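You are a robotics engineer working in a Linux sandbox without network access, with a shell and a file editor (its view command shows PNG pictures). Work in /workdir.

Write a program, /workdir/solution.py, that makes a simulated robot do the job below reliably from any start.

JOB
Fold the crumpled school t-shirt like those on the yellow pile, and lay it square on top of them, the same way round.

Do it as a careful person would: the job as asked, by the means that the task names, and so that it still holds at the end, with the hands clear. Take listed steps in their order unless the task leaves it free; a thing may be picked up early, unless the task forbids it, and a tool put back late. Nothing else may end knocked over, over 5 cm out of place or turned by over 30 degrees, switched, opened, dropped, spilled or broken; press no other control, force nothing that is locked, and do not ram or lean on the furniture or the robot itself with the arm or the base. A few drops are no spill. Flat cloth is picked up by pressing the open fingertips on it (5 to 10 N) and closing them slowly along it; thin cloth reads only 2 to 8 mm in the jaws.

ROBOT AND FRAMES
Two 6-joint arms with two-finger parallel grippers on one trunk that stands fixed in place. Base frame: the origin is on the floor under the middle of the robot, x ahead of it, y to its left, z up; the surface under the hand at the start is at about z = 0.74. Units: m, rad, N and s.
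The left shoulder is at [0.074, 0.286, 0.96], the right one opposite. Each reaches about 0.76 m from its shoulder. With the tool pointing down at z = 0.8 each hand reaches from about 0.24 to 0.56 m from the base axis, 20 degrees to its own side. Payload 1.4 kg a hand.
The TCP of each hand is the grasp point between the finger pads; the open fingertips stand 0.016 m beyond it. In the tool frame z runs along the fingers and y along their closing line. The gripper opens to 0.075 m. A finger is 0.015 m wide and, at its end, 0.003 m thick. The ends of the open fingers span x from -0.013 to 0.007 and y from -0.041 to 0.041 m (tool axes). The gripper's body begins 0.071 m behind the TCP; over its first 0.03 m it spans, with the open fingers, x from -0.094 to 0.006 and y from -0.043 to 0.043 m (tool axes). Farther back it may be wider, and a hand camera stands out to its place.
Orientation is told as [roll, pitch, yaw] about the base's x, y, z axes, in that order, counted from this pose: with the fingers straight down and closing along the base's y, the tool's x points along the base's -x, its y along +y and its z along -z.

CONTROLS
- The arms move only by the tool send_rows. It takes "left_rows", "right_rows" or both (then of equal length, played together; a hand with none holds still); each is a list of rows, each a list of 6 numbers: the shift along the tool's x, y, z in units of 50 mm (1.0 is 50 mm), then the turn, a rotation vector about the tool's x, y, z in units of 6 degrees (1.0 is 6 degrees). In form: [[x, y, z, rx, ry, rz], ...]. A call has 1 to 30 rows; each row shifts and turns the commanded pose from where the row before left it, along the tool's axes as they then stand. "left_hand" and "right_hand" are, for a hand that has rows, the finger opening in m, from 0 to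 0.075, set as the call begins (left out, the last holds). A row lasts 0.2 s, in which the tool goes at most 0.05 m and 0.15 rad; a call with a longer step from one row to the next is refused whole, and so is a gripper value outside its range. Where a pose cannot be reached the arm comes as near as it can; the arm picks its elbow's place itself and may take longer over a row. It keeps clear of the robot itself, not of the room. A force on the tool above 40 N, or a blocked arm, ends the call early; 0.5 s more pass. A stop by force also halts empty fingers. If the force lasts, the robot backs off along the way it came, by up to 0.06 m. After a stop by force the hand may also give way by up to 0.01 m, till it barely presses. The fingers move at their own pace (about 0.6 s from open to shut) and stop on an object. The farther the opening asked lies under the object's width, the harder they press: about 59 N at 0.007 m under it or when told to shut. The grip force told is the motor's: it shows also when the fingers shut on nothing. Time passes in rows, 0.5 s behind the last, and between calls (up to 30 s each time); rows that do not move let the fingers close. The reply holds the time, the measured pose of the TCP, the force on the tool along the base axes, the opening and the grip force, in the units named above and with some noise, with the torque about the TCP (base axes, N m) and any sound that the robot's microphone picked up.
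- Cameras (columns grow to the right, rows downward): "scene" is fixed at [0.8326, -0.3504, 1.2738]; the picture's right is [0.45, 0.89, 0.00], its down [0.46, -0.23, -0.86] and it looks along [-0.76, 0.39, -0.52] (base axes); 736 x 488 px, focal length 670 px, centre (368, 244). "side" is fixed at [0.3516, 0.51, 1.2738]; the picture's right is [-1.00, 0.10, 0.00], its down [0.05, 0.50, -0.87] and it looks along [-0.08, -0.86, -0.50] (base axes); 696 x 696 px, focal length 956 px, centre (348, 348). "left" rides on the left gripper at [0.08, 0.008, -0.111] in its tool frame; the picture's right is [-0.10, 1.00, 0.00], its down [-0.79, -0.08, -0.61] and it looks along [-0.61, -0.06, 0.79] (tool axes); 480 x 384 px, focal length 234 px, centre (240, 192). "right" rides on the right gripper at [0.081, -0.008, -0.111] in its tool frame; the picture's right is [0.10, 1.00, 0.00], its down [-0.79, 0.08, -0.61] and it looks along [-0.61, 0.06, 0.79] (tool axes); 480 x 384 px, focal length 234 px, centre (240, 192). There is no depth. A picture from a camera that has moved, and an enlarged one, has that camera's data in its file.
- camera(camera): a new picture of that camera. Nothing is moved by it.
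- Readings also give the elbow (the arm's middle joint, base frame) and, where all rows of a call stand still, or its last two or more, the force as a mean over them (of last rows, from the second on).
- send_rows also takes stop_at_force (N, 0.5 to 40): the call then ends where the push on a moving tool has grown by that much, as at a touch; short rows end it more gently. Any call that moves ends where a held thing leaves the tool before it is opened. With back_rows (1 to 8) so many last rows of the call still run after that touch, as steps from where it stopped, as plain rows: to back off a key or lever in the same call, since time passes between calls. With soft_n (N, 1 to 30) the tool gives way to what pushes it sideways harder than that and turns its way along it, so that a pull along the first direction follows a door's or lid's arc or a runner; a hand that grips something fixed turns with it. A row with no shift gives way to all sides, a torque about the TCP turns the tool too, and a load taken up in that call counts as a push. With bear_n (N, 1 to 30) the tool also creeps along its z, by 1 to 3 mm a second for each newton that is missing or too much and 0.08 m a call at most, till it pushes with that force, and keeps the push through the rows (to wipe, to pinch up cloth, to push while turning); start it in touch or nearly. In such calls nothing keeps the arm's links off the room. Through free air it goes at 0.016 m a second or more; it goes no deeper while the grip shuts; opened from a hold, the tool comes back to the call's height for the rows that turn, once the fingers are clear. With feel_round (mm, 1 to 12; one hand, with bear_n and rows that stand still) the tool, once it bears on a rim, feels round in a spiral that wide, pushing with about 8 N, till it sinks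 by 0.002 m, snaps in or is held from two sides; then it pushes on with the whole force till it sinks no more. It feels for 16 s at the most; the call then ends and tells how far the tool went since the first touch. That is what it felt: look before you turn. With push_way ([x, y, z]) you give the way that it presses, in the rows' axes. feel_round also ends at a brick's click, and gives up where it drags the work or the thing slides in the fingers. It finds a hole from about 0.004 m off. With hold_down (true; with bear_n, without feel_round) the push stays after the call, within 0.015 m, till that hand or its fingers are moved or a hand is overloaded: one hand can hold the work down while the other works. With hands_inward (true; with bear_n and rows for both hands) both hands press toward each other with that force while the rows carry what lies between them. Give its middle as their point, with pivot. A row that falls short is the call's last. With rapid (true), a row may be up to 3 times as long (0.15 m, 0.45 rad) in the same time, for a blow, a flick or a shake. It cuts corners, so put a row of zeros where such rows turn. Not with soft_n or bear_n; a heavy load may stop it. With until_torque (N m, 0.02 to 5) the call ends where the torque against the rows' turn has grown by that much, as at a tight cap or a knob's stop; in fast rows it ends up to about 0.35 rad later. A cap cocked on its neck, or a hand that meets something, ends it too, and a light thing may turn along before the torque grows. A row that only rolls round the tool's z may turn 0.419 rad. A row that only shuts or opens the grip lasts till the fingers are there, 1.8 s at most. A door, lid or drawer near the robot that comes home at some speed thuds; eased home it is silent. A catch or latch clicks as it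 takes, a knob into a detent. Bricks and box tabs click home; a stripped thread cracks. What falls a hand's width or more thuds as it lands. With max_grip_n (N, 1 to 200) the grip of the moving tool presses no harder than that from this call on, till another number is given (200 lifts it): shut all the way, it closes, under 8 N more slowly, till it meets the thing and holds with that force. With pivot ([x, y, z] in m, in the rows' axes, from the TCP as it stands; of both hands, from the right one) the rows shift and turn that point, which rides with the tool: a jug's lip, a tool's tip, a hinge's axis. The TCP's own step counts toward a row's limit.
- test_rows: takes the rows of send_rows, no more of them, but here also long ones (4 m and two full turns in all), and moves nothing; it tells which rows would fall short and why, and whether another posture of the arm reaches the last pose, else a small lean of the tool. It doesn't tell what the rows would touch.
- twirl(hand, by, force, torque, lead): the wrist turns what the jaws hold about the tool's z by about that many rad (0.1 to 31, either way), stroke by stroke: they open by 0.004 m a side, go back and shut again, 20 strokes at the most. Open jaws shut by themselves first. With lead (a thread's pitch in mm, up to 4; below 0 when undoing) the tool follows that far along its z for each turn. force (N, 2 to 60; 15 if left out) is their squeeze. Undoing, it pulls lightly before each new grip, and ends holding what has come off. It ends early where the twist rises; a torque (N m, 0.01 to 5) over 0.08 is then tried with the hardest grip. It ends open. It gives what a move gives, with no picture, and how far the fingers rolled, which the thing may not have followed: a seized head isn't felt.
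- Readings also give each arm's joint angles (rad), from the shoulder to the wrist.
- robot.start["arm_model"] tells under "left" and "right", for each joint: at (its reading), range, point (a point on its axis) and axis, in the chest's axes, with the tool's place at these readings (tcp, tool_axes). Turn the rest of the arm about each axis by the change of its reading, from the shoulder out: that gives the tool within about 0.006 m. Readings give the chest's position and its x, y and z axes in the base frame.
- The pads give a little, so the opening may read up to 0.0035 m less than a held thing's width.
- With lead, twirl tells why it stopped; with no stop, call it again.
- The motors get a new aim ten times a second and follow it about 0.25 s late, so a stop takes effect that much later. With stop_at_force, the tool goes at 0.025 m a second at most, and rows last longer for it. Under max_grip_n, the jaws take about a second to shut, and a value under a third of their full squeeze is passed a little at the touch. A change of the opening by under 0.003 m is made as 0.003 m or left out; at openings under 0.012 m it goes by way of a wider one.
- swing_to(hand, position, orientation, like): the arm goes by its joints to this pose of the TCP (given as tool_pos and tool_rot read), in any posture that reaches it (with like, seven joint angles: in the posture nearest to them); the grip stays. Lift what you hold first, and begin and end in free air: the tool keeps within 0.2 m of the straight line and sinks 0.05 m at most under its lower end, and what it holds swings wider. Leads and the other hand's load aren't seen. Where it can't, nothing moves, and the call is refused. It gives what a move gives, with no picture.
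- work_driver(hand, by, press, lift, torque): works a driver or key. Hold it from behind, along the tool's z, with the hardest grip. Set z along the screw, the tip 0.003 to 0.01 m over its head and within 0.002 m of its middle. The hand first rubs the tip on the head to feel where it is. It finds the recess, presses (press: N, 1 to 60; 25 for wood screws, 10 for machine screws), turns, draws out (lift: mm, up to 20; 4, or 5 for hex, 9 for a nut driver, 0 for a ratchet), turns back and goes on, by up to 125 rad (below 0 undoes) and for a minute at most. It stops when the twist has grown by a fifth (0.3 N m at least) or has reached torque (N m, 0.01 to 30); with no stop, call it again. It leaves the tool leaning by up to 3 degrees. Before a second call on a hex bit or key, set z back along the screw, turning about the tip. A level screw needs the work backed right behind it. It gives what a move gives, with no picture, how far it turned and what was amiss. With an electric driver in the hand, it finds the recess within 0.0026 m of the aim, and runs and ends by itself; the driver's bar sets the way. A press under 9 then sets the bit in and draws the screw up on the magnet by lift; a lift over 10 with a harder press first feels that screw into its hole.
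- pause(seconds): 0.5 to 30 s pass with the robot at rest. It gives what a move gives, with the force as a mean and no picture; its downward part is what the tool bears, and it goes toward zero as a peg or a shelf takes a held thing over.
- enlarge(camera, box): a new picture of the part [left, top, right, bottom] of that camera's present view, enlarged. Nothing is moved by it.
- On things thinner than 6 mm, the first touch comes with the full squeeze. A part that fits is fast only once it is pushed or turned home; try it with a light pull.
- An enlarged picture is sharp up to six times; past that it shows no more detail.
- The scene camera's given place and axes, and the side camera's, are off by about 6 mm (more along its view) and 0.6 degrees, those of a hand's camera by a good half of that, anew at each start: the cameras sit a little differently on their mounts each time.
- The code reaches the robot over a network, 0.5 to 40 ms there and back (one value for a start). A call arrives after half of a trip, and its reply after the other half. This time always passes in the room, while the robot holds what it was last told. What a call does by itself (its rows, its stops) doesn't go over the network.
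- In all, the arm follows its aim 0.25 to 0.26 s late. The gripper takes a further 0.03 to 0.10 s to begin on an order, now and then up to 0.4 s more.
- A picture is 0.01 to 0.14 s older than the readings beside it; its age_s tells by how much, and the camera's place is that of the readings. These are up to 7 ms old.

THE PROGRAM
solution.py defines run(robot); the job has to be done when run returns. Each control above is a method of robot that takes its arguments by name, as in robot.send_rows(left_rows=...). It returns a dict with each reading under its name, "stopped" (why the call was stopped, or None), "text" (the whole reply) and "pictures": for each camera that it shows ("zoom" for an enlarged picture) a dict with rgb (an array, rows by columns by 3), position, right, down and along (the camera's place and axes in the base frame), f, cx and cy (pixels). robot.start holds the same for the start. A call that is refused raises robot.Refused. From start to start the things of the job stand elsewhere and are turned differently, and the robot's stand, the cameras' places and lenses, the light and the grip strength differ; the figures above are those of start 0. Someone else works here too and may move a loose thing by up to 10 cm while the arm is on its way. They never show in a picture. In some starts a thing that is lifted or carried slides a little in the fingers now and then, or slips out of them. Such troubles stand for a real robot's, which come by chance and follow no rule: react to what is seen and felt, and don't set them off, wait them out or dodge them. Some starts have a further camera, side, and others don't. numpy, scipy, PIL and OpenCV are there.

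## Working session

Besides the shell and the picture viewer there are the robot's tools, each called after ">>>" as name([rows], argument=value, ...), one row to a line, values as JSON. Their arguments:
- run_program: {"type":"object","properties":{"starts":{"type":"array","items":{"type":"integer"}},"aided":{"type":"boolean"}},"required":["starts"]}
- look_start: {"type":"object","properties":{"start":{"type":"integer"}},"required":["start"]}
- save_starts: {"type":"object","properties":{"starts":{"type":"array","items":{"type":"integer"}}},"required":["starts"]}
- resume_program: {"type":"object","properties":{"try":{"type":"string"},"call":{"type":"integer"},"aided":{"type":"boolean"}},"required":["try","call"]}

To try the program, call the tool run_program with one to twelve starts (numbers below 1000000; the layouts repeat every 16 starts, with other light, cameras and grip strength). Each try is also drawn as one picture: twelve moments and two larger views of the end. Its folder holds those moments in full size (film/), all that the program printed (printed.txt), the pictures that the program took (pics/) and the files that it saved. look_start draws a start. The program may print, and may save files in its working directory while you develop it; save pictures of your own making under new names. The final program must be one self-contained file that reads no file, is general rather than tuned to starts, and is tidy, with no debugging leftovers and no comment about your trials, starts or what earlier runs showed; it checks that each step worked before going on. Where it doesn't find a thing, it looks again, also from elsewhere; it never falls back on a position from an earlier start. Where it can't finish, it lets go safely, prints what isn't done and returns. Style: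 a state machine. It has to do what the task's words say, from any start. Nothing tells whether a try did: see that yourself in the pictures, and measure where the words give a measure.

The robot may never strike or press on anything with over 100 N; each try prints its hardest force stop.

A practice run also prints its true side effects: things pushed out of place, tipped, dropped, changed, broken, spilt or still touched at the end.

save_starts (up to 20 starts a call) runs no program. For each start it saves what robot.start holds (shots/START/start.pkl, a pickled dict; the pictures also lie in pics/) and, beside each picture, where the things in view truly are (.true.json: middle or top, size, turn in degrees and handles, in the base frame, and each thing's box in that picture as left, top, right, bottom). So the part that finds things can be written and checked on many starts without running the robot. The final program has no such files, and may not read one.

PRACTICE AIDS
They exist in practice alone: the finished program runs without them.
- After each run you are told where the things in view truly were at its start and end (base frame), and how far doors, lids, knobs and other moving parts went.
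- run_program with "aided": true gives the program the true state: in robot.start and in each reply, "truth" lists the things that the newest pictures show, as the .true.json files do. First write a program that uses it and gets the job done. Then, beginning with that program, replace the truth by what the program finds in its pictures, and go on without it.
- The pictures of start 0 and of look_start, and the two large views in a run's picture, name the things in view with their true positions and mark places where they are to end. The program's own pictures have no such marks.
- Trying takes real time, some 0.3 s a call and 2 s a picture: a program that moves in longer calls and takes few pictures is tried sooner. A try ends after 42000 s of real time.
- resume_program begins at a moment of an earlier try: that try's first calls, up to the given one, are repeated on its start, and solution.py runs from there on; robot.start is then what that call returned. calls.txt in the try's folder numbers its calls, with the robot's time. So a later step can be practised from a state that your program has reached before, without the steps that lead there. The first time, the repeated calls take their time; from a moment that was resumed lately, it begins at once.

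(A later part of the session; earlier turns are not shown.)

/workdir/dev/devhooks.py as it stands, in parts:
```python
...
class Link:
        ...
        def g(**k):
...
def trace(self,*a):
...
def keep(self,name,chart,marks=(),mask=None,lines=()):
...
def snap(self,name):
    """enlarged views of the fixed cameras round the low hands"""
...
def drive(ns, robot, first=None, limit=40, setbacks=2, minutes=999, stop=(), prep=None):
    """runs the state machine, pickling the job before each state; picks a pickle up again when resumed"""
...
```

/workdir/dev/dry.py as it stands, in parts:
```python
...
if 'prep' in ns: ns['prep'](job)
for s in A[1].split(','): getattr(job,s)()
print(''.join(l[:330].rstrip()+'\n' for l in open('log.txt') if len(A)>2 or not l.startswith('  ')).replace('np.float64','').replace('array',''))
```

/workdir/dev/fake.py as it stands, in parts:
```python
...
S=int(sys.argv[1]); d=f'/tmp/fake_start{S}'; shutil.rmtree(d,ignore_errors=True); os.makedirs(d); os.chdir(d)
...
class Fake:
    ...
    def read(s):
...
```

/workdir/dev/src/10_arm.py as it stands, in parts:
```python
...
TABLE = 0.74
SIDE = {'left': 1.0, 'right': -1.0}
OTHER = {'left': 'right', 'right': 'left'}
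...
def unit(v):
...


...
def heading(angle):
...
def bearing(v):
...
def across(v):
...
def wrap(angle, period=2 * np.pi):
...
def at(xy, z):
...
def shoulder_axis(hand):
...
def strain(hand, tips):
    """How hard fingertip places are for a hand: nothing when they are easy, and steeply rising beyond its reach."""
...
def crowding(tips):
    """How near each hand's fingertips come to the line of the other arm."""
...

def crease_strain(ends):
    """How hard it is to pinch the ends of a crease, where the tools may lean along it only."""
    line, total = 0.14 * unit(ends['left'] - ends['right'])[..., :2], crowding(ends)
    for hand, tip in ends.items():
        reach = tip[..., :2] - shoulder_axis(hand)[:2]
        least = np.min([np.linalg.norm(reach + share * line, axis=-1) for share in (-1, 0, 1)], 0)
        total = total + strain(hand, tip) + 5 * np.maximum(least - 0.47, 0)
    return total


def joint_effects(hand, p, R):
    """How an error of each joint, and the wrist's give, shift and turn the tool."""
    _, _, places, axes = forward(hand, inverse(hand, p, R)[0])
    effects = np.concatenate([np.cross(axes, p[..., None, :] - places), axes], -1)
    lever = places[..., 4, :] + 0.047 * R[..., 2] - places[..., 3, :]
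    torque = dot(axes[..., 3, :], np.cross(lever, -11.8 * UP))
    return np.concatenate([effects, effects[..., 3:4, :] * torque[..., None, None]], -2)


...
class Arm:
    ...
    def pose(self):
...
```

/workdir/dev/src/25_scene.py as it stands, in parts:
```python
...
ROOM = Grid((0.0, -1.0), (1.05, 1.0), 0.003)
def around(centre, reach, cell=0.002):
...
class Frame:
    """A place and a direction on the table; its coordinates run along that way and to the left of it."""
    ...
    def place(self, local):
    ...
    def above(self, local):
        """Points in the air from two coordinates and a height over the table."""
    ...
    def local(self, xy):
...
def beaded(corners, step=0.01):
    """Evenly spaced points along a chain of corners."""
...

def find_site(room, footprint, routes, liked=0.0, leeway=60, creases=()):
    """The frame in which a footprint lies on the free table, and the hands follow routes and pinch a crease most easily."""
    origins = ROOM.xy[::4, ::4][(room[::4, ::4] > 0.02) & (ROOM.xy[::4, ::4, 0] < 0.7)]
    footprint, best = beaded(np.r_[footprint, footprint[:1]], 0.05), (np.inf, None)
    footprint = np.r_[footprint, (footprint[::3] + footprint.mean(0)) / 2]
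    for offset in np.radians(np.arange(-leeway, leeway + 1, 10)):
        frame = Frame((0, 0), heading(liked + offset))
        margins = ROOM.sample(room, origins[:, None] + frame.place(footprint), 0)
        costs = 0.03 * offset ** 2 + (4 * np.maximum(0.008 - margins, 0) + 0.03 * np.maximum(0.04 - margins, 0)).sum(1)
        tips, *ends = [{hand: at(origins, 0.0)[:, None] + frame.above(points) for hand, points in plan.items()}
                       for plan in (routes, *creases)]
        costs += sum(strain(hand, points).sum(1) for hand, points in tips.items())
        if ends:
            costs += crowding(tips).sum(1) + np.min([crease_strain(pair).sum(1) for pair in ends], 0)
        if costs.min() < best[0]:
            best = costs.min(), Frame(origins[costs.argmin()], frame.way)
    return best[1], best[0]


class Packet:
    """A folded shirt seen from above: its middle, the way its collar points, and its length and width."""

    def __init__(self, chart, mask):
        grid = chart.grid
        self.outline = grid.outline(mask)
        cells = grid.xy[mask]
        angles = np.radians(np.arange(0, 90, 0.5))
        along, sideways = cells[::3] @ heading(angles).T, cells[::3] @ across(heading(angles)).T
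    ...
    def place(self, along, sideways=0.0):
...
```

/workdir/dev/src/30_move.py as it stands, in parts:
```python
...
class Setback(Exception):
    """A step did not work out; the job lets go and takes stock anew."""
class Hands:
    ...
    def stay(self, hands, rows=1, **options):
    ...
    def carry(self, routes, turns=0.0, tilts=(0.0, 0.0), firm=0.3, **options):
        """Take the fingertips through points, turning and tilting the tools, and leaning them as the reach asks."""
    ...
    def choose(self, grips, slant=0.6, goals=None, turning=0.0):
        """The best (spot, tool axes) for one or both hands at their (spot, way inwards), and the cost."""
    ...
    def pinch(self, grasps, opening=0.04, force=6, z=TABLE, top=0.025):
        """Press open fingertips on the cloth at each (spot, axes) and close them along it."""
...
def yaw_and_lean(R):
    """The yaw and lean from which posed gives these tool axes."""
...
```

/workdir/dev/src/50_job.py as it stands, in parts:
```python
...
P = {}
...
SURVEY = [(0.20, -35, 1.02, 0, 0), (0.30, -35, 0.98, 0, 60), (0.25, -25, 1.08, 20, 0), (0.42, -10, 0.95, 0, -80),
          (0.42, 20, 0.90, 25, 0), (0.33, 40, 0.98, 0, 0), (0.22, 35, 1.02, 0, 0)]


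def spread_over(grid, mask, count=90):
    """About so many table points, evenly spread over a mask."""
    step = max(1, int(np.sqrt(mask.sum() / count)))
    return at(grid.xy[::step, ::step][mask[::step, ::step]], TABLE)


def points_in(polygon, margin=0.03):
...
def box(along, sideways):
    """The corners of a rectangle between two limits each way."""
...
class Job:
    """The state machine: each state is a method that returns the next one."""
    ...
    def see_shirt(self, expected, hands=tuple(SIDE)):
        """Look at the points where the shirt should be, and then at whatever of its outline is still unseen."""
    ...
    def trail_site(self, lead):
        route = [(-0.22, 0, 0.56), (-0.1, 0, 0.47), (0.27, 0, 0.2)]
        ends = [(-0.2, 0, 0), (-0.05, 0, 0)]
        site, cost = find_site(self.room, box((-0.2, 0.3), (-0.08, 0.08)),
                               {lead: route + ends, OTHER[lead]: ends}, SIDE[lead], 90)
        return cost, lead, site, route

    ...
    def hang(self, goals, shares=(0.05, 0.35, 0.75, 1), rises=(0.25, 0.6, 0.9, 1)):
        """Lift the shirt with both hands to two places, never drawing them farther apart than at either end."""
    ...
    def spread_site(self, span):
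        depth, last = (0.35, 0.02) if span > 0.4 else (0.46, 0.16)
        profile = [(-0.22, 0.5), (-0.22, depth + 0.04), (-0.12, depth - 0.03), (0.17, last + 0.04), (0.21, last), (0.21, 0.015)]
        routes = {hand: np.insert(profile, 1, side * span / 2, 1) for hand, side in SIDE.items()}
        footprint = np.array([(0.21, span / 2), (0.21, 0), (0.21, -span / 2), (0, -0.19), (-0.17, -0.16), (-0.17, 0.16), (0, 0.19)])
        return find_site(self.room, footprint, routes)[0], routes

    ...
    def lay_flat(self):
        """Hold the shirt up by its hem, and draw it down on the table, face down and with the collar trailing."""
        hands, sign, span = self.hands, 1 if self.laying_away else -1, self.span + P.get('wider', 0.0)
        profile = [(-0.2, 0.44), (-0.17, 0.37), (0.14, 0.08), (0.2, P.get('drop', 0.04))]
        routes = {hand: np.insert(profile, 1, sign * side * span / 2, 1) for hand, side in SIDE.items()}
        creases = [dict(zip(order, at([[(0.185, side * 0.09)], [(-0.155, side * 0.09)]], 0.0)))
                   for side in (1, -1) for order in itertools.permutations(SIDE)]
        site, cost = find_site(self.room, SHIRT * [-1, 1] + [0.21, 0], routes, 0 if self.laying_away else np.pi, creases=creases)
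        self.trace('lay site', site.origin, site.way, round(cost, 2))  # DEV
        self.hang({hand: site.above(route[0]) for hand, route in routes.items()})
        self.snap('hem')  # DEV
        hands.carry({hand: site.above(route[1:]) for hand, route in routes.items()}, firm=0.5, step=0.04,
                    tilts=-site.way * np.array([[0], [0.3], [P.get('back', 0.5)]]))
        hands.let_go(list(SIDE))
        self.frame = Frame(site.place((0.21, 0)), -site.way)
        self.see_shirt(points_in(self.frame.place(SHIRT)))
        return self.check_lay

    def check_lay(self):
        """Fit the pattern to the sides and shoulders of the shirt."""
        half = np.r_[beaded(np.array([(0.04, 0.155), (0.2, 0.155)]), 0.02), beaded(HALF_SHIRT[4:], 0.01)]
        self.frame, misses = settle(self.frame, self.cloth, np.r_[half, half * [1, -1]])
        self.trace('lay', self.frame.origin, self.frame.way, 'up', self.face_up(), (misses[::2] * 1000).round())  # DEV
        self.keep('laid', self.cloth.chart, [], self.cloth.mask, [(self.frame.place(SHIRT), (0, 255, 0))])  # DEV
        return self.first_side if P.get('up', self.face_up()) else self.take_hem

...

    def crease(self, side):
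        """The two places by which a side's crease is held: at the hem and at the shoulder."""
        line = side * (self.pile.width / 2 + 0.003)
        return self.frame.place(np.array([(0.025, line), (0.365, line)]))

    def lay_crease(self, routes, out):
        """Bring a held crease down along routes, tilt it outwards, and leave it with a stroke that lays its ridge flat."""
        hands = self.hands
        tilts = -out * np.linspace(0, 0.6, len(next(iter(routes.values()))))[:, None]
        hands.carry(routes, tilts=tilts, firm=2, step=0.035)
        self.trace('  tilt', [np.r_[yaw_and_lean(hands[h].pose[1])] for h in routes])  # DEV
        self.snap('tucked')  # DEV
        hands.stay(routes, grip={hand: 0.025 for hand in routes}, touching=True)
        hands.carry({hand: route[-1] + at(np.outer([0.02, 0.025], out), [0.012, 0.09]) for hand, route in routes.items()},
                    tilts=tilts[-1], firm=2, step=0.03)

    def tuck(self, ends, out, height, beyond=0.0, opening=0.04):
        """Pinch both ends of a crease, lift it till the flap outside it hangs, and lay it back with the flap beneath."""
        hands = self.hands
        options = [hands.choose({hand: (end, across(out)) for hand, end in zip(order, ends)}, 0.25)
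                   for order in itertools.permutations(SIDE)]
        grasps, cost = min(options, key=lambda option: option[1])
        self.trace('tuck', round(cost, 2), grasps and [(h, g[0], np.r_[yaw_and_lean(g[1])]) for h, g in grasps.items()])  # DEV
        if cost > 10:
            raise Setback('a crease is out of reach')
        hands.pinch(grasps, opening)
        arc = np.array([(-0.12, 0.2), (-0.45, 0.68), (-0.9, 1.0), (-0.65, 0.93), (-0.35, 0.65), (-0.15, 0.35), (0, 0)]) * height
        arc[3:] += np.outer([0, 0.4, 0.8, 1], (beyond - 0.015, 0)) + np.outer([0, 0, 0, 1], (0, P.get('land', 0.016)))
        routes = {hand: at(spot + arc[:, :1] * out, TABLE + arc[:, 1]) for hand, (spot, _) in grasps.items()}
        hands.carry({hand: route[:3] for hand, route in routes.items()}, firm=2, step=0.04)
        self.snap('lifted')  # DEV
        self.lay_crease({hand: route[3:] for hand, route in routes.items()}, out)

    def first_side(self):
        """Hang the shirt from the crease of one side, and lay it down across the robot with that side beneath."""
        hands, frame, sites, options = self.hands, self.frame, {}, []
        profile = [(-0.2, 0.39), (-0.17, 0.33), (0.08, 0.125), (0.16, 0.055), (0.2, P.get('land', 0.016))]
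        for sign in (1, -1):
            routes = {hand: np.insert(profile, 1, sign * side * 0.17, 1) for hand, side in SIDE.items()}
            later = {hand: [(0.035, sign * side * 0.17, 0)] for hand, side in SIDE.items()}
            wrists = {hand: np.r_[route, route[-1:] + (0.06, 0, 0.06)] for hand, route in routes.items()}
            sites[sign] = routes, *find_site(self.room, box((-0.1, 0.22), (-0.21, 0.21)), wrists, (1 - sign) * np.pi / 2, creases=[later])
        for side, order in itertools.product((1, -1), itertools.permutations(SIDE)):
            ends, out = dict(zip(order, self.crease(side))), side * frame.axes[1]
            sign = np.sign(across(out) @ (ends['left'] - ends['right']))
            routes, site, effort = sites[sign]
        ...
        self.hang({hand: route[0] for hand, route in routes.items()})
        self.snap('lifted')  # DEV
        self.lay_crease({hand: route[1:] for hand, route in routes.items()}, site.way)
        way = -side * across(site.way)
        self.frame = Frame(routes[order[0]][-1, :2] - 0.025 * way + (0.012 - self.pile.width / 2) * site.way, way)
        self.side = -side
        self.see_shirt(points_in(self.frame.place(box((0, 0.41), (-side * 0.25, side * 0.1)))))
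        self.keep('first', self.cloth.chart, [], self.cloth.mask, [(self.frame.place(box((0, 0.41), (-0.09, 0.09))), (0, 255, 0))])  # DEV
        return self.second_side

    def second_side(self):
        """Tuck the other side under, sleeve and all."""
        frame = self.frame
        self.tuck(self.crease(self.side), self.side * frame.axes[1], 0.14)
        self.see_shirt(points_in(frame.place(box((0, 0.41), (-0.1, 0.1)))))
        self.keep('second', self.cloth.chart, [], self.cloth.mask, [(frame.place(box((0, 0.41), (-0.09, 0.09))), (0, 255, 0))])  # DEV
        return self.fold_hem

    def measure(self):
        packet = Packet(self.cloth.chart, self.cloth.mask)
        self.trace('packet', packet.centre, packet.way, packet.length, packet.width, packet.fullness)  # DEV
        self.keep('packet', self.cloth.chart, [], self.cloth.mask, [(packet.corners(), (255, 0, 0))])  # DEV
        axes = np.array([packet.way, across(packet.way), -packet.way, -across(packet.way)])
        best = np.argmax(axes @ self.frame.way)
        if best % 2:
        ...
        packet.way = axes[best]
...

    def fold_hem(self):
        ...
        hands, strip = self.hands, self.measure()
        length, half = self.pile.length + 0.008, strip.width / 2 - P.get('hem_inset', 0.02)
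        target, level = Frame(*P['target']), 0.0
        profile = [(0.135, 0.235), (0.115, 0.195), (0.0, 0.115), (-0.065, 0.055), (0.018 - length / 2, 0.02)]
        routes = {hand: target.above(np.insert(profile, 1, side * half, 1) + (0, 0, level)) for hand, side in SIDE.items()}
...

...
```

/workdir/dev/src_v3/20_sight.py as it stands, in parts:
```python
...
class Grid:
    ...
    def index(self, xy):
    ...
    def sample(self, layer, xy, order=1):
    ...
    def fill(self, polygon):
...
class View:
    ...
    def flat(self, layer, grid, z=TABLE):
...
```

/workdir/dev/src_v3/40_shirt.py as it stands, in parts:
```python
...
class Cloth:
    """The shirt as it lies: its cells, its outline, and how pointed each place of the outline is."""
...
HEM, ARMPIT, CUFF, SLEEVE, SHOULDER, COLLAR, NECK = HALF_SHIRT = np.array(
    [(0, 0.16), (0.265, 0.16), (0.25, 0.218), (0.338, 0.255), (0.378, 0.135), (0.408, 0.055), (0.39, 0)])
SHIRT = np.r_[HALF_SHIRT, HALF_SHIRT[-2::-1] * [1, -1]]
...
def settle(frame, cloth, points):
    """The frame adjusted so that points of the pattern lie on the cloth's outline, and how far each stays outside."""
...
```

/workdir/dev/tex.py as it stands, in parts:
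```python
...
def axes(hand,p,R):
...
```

View /tmp/v.png

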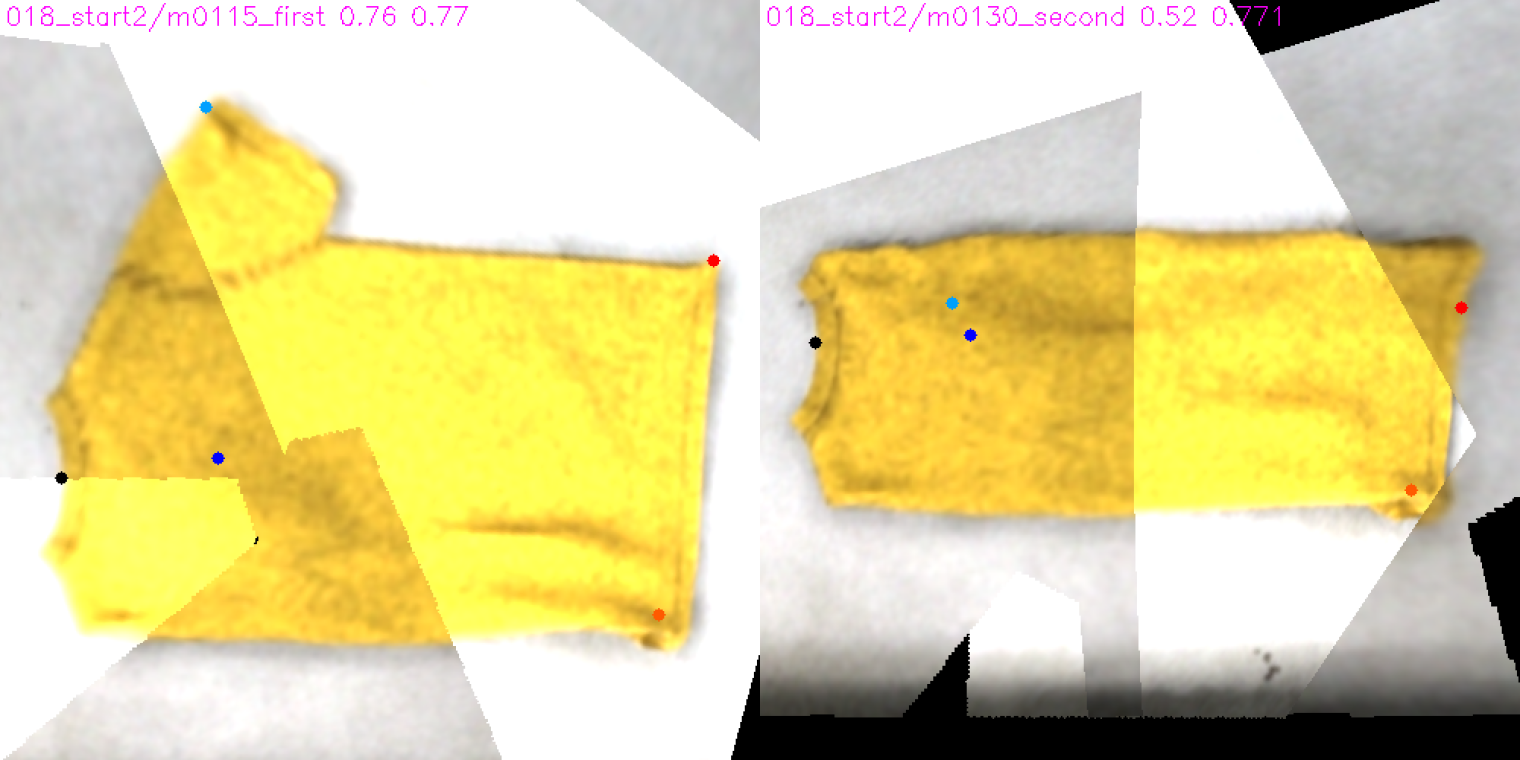

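```bash
cd /workdir; python - <<'E'
p='dev/src/40_shirt.py'; s=open(p).read()
s=s.replace("[(0, 0.16), (0.265, 0.16), (0.25, 0.218), (0.338, 0.255), (0.378, 0.135), (0.408, 0.055), (0.39, 0)]","[(0, 0.155), (0.255, 0.157), (0.248, 0.203), (0.332, 0.246), (0.382, 0.14), (0.425, 0.05), (0.413, 0)]")
open(p,'w').write(s)

p='dev/src/10_arm.py'; s=open(p).read()
a=s.index('def crease_strain('); b=s.index('def joint_effects(')
s=s[:a]+'''def route_strain(tips):
    """How hard it is for both hands to go through their places together."""
    return (crowding(tips) + sum(strain(hand, places) for hand, places in tips.items())).sum(-1)


def crease_strain(ends, leans=(-0.14, 0, 0.14)):
    """How hard it is to pinch the ends of a crease, where the wrists may stand off along it only, by these lengths."""
    total = route_strain(ends)
    for hand, tip in ends.items():
        reach, away = tip[..., :2] - shoulder_axis(hand)[:2], unit(tip - ends[OTHER[hand]])[..., :2]
        least = np.min([np.linalg.norm(reach + lean * away, axis=-1) for lean in leans], 0)
        total = total + 5 * np.maximum(least - 0.47, 0).sum(-1)
    return total


'''+s[b:]
open(p,'w').write(s)

p='dev/src/25_scene.py'; s=open(p).read()
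a=s.index('def find_site('); b=s.index('class Packet')
s=s[:a]+'''def find_site(room, footprint, effort, liked=0.0, leeway=60):
    """The frame in which a footprint lies on the free table and the hands have the least effort, and its cost.

    The effort is told by a function; it is given one that turns the hands' local points into places in many frames.
    """
    origins = ROOM.xy[::4, ::4][(room[::4, ::4] > 0.02) & (ROOM.xy[::4, ::4, 0] < 0.7)]
    footprint, best = beaded(np.r_[footprint, footprint[:1]], 0.05), (np.inf, None)
    footprint = np.r_[footprint, (footprint[::3] + footprint.mean(0)) / 2]
    for offset in np.radians(np.arange(-leeway, leeway + 1, 10)):
        frame = Frame((0, 0), heading(liked + offset))
        margins = ROOM.sample(room, origins[:, None] + frame.place(footprint), 0)
        costs = 0.03 * offset ** 2 + (4 * np.maximum(0.008 - margins, 0) + 0.03 * np.maximum(0.04 - margins, 0)).sum(1)
        costs += effort(lambda plan: {hand: at(origins, 0.0)[:, None] + frame.above(points) for hand, points in plan.items()})
        if costs.min() < best[0]:
            best = costs.min(), Frame(origins[costs.argmin()], frame.way)
    return best[1], best[0]


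def abreast(profile, span):
    """Routes for both hands side by side, from a list of (way travelled, height); the left hand is at half the span."""
    return {hand: np.insert(np.array(profile, float), 1, side * span / 2, 1) for hand, side in SIDE.items()}


'''+s[b:]
open(p,'w').write(s)

p='dev/src/50_job.py'; s=open(p).read()
s=s.replace('''        site, cost = find_site(self.room, box((-0.2, 0.3), (-0.08, 0.08)),
                               {lead: route + ends, OTHER[lead]: ends}, SIDE[lead], 90)
''','''        plan = {lead: route + ends, OTHER[lead]: ends}
        site, cost = find_site(self.room, box((-0.2, 0.3), (-0.08, 0.08)),
                               lambda place: sum(strain(*item).sum(1) for item in place(plan).items()), SIDE[lead], 90)
''')
s=s.replace('''        routes = {hand: np.insert(profile, 1, side * span / 2, 1) for hand, side in SIDE.items()}
        footprint''','''        routes = abreast(profile, span)
        footprint''')
s=s.replace("return find_site(self.room, footprint, routes)[0], routes","return find_site(self.room, footprint, lambda place: route_strain(place(routes)))[0], routes")
a=s.index("        routes = {hand: np.insert(profile, 1, sign * side * span / 2, 1)"); b=s.index("        self.trace('lay site'")
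s=s[:a]+'''        routes = abreast(profile, sign * span)
        creases = [dict(zip(order, at([[(0.185, side * 0.09)], [(-0.165, side * 0.09)]], 0.0)))
                   for side in (1, -1) for order in itertools.permutations(SIDE)]

        def effort(place):
            return route_strain(place(routes)) + np.min([crease_strain(place(ends)) for ends in creases], 0)

        site, cost = find_site(self.room, SHIRT * [-1, 1] + [0.21, 0], effort, 0 if self.laying_away else np.pi)
'''+s[b:]
a=s.index('    def crease(self'); b=s.index('    def measure(self')
s=s[:a]+'''    def lay_crease(self, routes, out):
        """Bring a held crease down along routes, tilt it outwards, and leave it with a stroke that lays its ridge flat."""
        hands = self.hands
        tilts = -out * np.minimum(np.linspace(0, 0.8, len(routes['left'])), 0.6)[:, None]
        hands.carry(routes, tilts=tilts, firm=2, step=0.04)
        self.trace('  tilt', [np.r_[yaw_and_lean(hands[h].pose[1])] for h in routes])  # DEV
        self.snap('tucked')  # DEV
        hands.stay(routes, grip={hand: 0.025 for hand in routes}, touching=True)
        hands.carry({hand: route[-1] + at(np.outer([0.02, 0.025], out), [0.012, 0.09]) for hand, route in routes.items()},
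                    tilts=tilts[-1], firm=2, step=0.04)

    def first_site(self, upper, sign):
        """Where to lay the first crease, away from the robot or (sign -1) towards it, with this hand at the shoulder."""
        profile = [(-0.2, 0.39), (-0.17, 0.33), (0.06, 0.13), (0.125, 0.05), (0.165, 0.027), (0.2, 0.018)]
        side = sign * SIDE[upper]
        middle = {hand: [(0.12 - 0.078 * side * SIDE[hand], 0, 0)] for hand in SIDE}

        def effort(place):
            return (route_strain(place(abreast(profile + [(0.25, 0.08)], sign * CREASE_SPAN)))
                    + crease_strain(place(abreast([(0.035, 0)], sign * CREASE_SPAN))) + crease_strain(place(middle), [0.05]))

        site, cost = find_site(self.room, box((-0.1, 0.22), (-0.21, 0.21)), effort, (1 - sign) * np.pi / 2 - 0.6 * SIDE[upper], 10)
        return cost, site, {hand: site.above(route) for hand, route in abreast(profile, sign * CREASE_SPAN).items()}

    def first_side(self):
        """Hang the shirt from the crease of one side, and lay it down aslant with that side beneath."""
        hands, frame, options = self.hands, self.frame, []
        for side, upper in itertools.product((1, -1), SIDE):
            ends = dict(zip((OTHER[upper], upper), frame.place(np.c_[CREASE, [side * (self.pile.width / 2 - 0.004)] * 2])))
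            sign = -side * SIDE[upper]
            effort, site, routes = self.first_site(upper, sign)
            grasps, cost = hands.choose({hand: (end, frame.way) for hand, end in ends.items()}, 0.25,
                                        {hand: route[-1] for hand, route in routes.items()},
                                        wrap(bearing(site.way) - bearing(side * frame.axes[1])))
            options.append((cost + 3 * effort + 0.5 * sign, side, upper, grasps, site, routes))
        self.trace('first', [(round(o[0], 1),) + o[1:3] for o in options])  # DEV
        cost, side, upper, grasps, site, routes = min(options)
        if cost > 12:
            raise Setback('the creases are out of reach')
        self.trace('  site', site.origin, site.way, [(h, g[0], np.r_[yaw_and_lean(g[1])]) for h, g in grasps.items()])  # DEV
        hands.pinch(grasps)
        self.hang({hand: route[0] for hand, route in routes.items()})
        self.lay_crease({hand: route[1:] for hand, route in routes.items()}, site.way)
        way = -side * across(site.way)
        self.frame = Frame(routes[OTHER[upper]][-1, :2] - CREASE[0] * way + (0.008 - self.pile.width / 2) * site.way, way)
        self.side = -side
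        self.see_shirt(points_in(self.frame.place(box((0, 0.42), (-side * 0.25, side * 0.1)))))
        return self.second_side

    def second_side(self):
        """Pinch the other crease, lift it till its side hangs, and lay it back with that side beneath."""
        hands, side = self.hands, self.side
        half = np.r_[beaded(np.array([(0.03, 0.155), (0.22, 0.155)]), 0.02), beaded(HALF_SHIRT[4:], 0.01),
                     beaded(HALF_SHIRT[5:] * [1, -1], 0.01), beaded(np.array([(0, -0.04), (0, 0.14)]), 0.02)]
        self.frame, misses = frame, _ = settle(self.frame, self.cloth, half * [1, side])
        edge = frame.local(self.cloth.outline) * [1, -side]
        edge = edge[(edge[:, 0] > 0.07) & (edge[:, 0] < 0.37) & (edge[:, 1] > 0)]
        first = np.polyval(np.polyfit(*edge.T, 1), CREASE)
        width = np.clip(2 * first[1], self.pile.width, self.pile.width + 0.02)
        ends, out = frame.place(np.c_[CREASE, side * (width - 0.008 - first)]), side * frame.axes[1]
        self.trace('second', frame.origin, frame.way, first, width, np.abs(misses).max().round(3))  # DEV
        self.keep('first', self.cloth.chart, ends, self.cloth.mask, [(frame.place(SHIRT), (0, 255, 0))])  # DEV
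        options = [hands.choose({hand: (end, frame.way) for hand, end in zip(order, ends)}, 0.25)
                   for order in itertools.permutations(SIDE)]
        grasps, cost = min(options, key=lambda option: option[1])
        self.trace('tuck', round(cost, 2), grasps and [(h, g[0], np.r_[yaw_and_lean(g[1])]) for h, g in grasps.items()])  # DEV
        if cost > 10:
            raise Setback('a crease is out of reach')
        hands.pinch(grasps)
        arc = np.array([(-0.02, 0.03), (-0.075, 0.11), (-0.15, 0.168), (-0.118, 0.155), (-0.09, 0.095), (-0.075, 0.045),
                        (-0.045, 0.026), (-0.015, 0.018)])
        routes = {hand: at(spot + arc[:, :1] * out, TABLE + arc[:, 1]) for hand, (spot, _) in grasps.items()}
        hands.carry({hand: route[:3] for hand, route in routes.items()}, firm=2, step=0.045)
        self.lay_crease({hand: route[3:] for hand, route in routes.items()}, out)
        self.see_shirt(points_in(frame.place(box((0, 0.42), (-0.1, 0.1)))))
        return self.fold_hem

'''+s[b:]
s=s.replace('''

def spread_over(''','''# How far from the hem the hands hold the crease of a side.
CREASE = np.array([0.025, 0.375])
CREASE_SPAN = np.ptp(CREASE)


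def spread_over(''').replace("(0.22, 35, 1.02, 0, 0)]# How","(0.22, 35, 1.02, 0, 0)]\n# How")
s=s.replace("profile = [(0.135, 0.235), (0.115, 0.195), (0.0, 0.115), (-0.065, 0.055), (0.018 - length / 2, 0.02)]","profile = [(0.135, 0.235), (0.115, 0.195), (0.0, 0.115), (-0.06, 0.05), (0.018 - length / 2, 0.02)]")
s=s.replace("P.get('hem_inset', 0.02)","P.get('hem_inset', 0.015)")
open(p,'w').write(s)
E
cat > dev/exp3.py <<'E'
P['up']=True; P['target']=((0.50,-0.17),(1,0))
def run(robot):
    devhooks.drive(globals(),robot,'check_lay',limit=4,setbacks=0)
E
cat > /tmp/dry2.py <<'E'
import sys; A0=sys.argv[1:]; sys.argv=['x']+A0[:1]+['check_lay']
src=open('/workdir/dev/dry.py').read(); exec(src[:src.index("for s in A[1]")])
class Ch: pass
def see(j,*a,**k):
    name=sys._getframe(1).f_code.co_name; g=around(j.frame.place((0.2,0)),0.42); S=SHIRT.copy()
    if name=='first_side': S[:,1]=np.maximum(S[:,1]*j.side,-0.092)*j.side
    if name=='second_side': S[:,1]=np.clip(S[:,1],-0.092,0.092)
    if name=='fold_hem': return j.cloth
    ch=Ch(); ch.grid=g; ch.badge=np.zeros(g.shape,bool); j.cloth=Cloth(ch,g.fill(j.frame.place(S))); return j.cloth
Job.see_shirt=see
for s in A0[1].split(','): getattr(job,s)()
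print(''.join(l[:330].rstrip()+'\n' for l in open('log.txt') if len(A0)>2 or not l.startswith('   ')).replace('np.float64','').replace('array',''))
E
cp /tmp/dry2.py dev/dry2.py; python dev/build.py dev/exp3.py; python dev/dry2.py runs/018_start2/state_0100_check_lay.pkl check_lay,first_side,second_side,fold_hem | cut -c1-250
```

```text
[0 0s 0] lay [ 0.271 -0.099] [0.923 0.386] up False [ 1. -0. -1. -3. -5. -4. -3. -3.  1.  2.  1.  1. -1. -1. -3. -3.  2. -0.  2. -2.  2.  3.  4.  3.]
[0 0s 0] first [((3.0), 1, 'left'), ((11.7), 1, 'right'), ((9.7), -1, 'left'), ((10.2), -1, 'right')]
[0 0s 0]   site [0.516 0.032] [-0.911  0.413] [('right', ([ 0.261, -0.012]), ([ 0.396, -0.081, -0.034])), ('left', ([0.584, 0.123]), ([0.396, 0.322, 0.135]))]
[0 0s 0] travel plan 4 2.8
[6 14s 1]   tilt [([ 1.407,  0.534, -0.143]), ([ 1.407,  0.273, -0.124])]
[8 16s 1] second [ 0.325 -0.101] [0.411 0.911] [0.093 0.093] 0.18576838082469188 0.003
[8 16s 1] tuck 0.19 [('right', ([ 0.412, -0.113]), ([1.147, 0.   , 0.   ])), ('left', ([0.556, 0.206]), ([1.147, 0.   , 0.   ]))]
[14 24s 1]   tilt [([ 1.147, -0.273,  0.123]), ([ 1.147, -0.032,  0.153])]
[16 26s 2] packet [0.41  0.089] [0.415 0.91 ] 0.417485687271081 0.18508230979883947 0.9949628670805604
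[16 26s 2] hem fold 1.16 [('left', ([0.336, 0.112]), ([-0.428,  0.556, -0.253])), ('right', ([0.477, 0.048]), ([ 2.714,  0.159, -0.072]))]
[16 26s 2] travel plan 3 1.7
[22 40s 2]   tilt [([-2.094,  0.6  ,  0.   ]), ([ 0.524,  0.041, -0.039])]
[24 42s 2] packet [0.41  0.089] [0.415 0.91 ] 0.417485687271081 0.18508230979883947 0.9949628670805604
```

```bash
cd /workdir; wc -l dev/src/*.py dev/*.py solution.py
```

```text
   278 dev/src/10_arm.py
   227 dev/src/20_sight.py
   149 dev/src/25_scene.py
   292 dev/src/30_move.py
    69 dev/src/40_shirt.py
   432 dev/src/50_job.py
    13 dev/big.py
    72 dev/bot.py
    11 dev/build.py
   105 dev/devhooks.py
    14 dev/dry.py
    12 dev/dry2.py
    21 dev/exp1.py
     1 dev/exp2.py
     3 dev/exp3.py
    22 dev/exp4.py
    71 dev/fake.py
    33 dev/kin.py
    13 dev/last.py
    11 dev/maps.py
    28 dev/off.py
    14 dev/show.py
    89 dev/tex.py
    41 dev/util.py
  1458 solution.py
  3479 total
```

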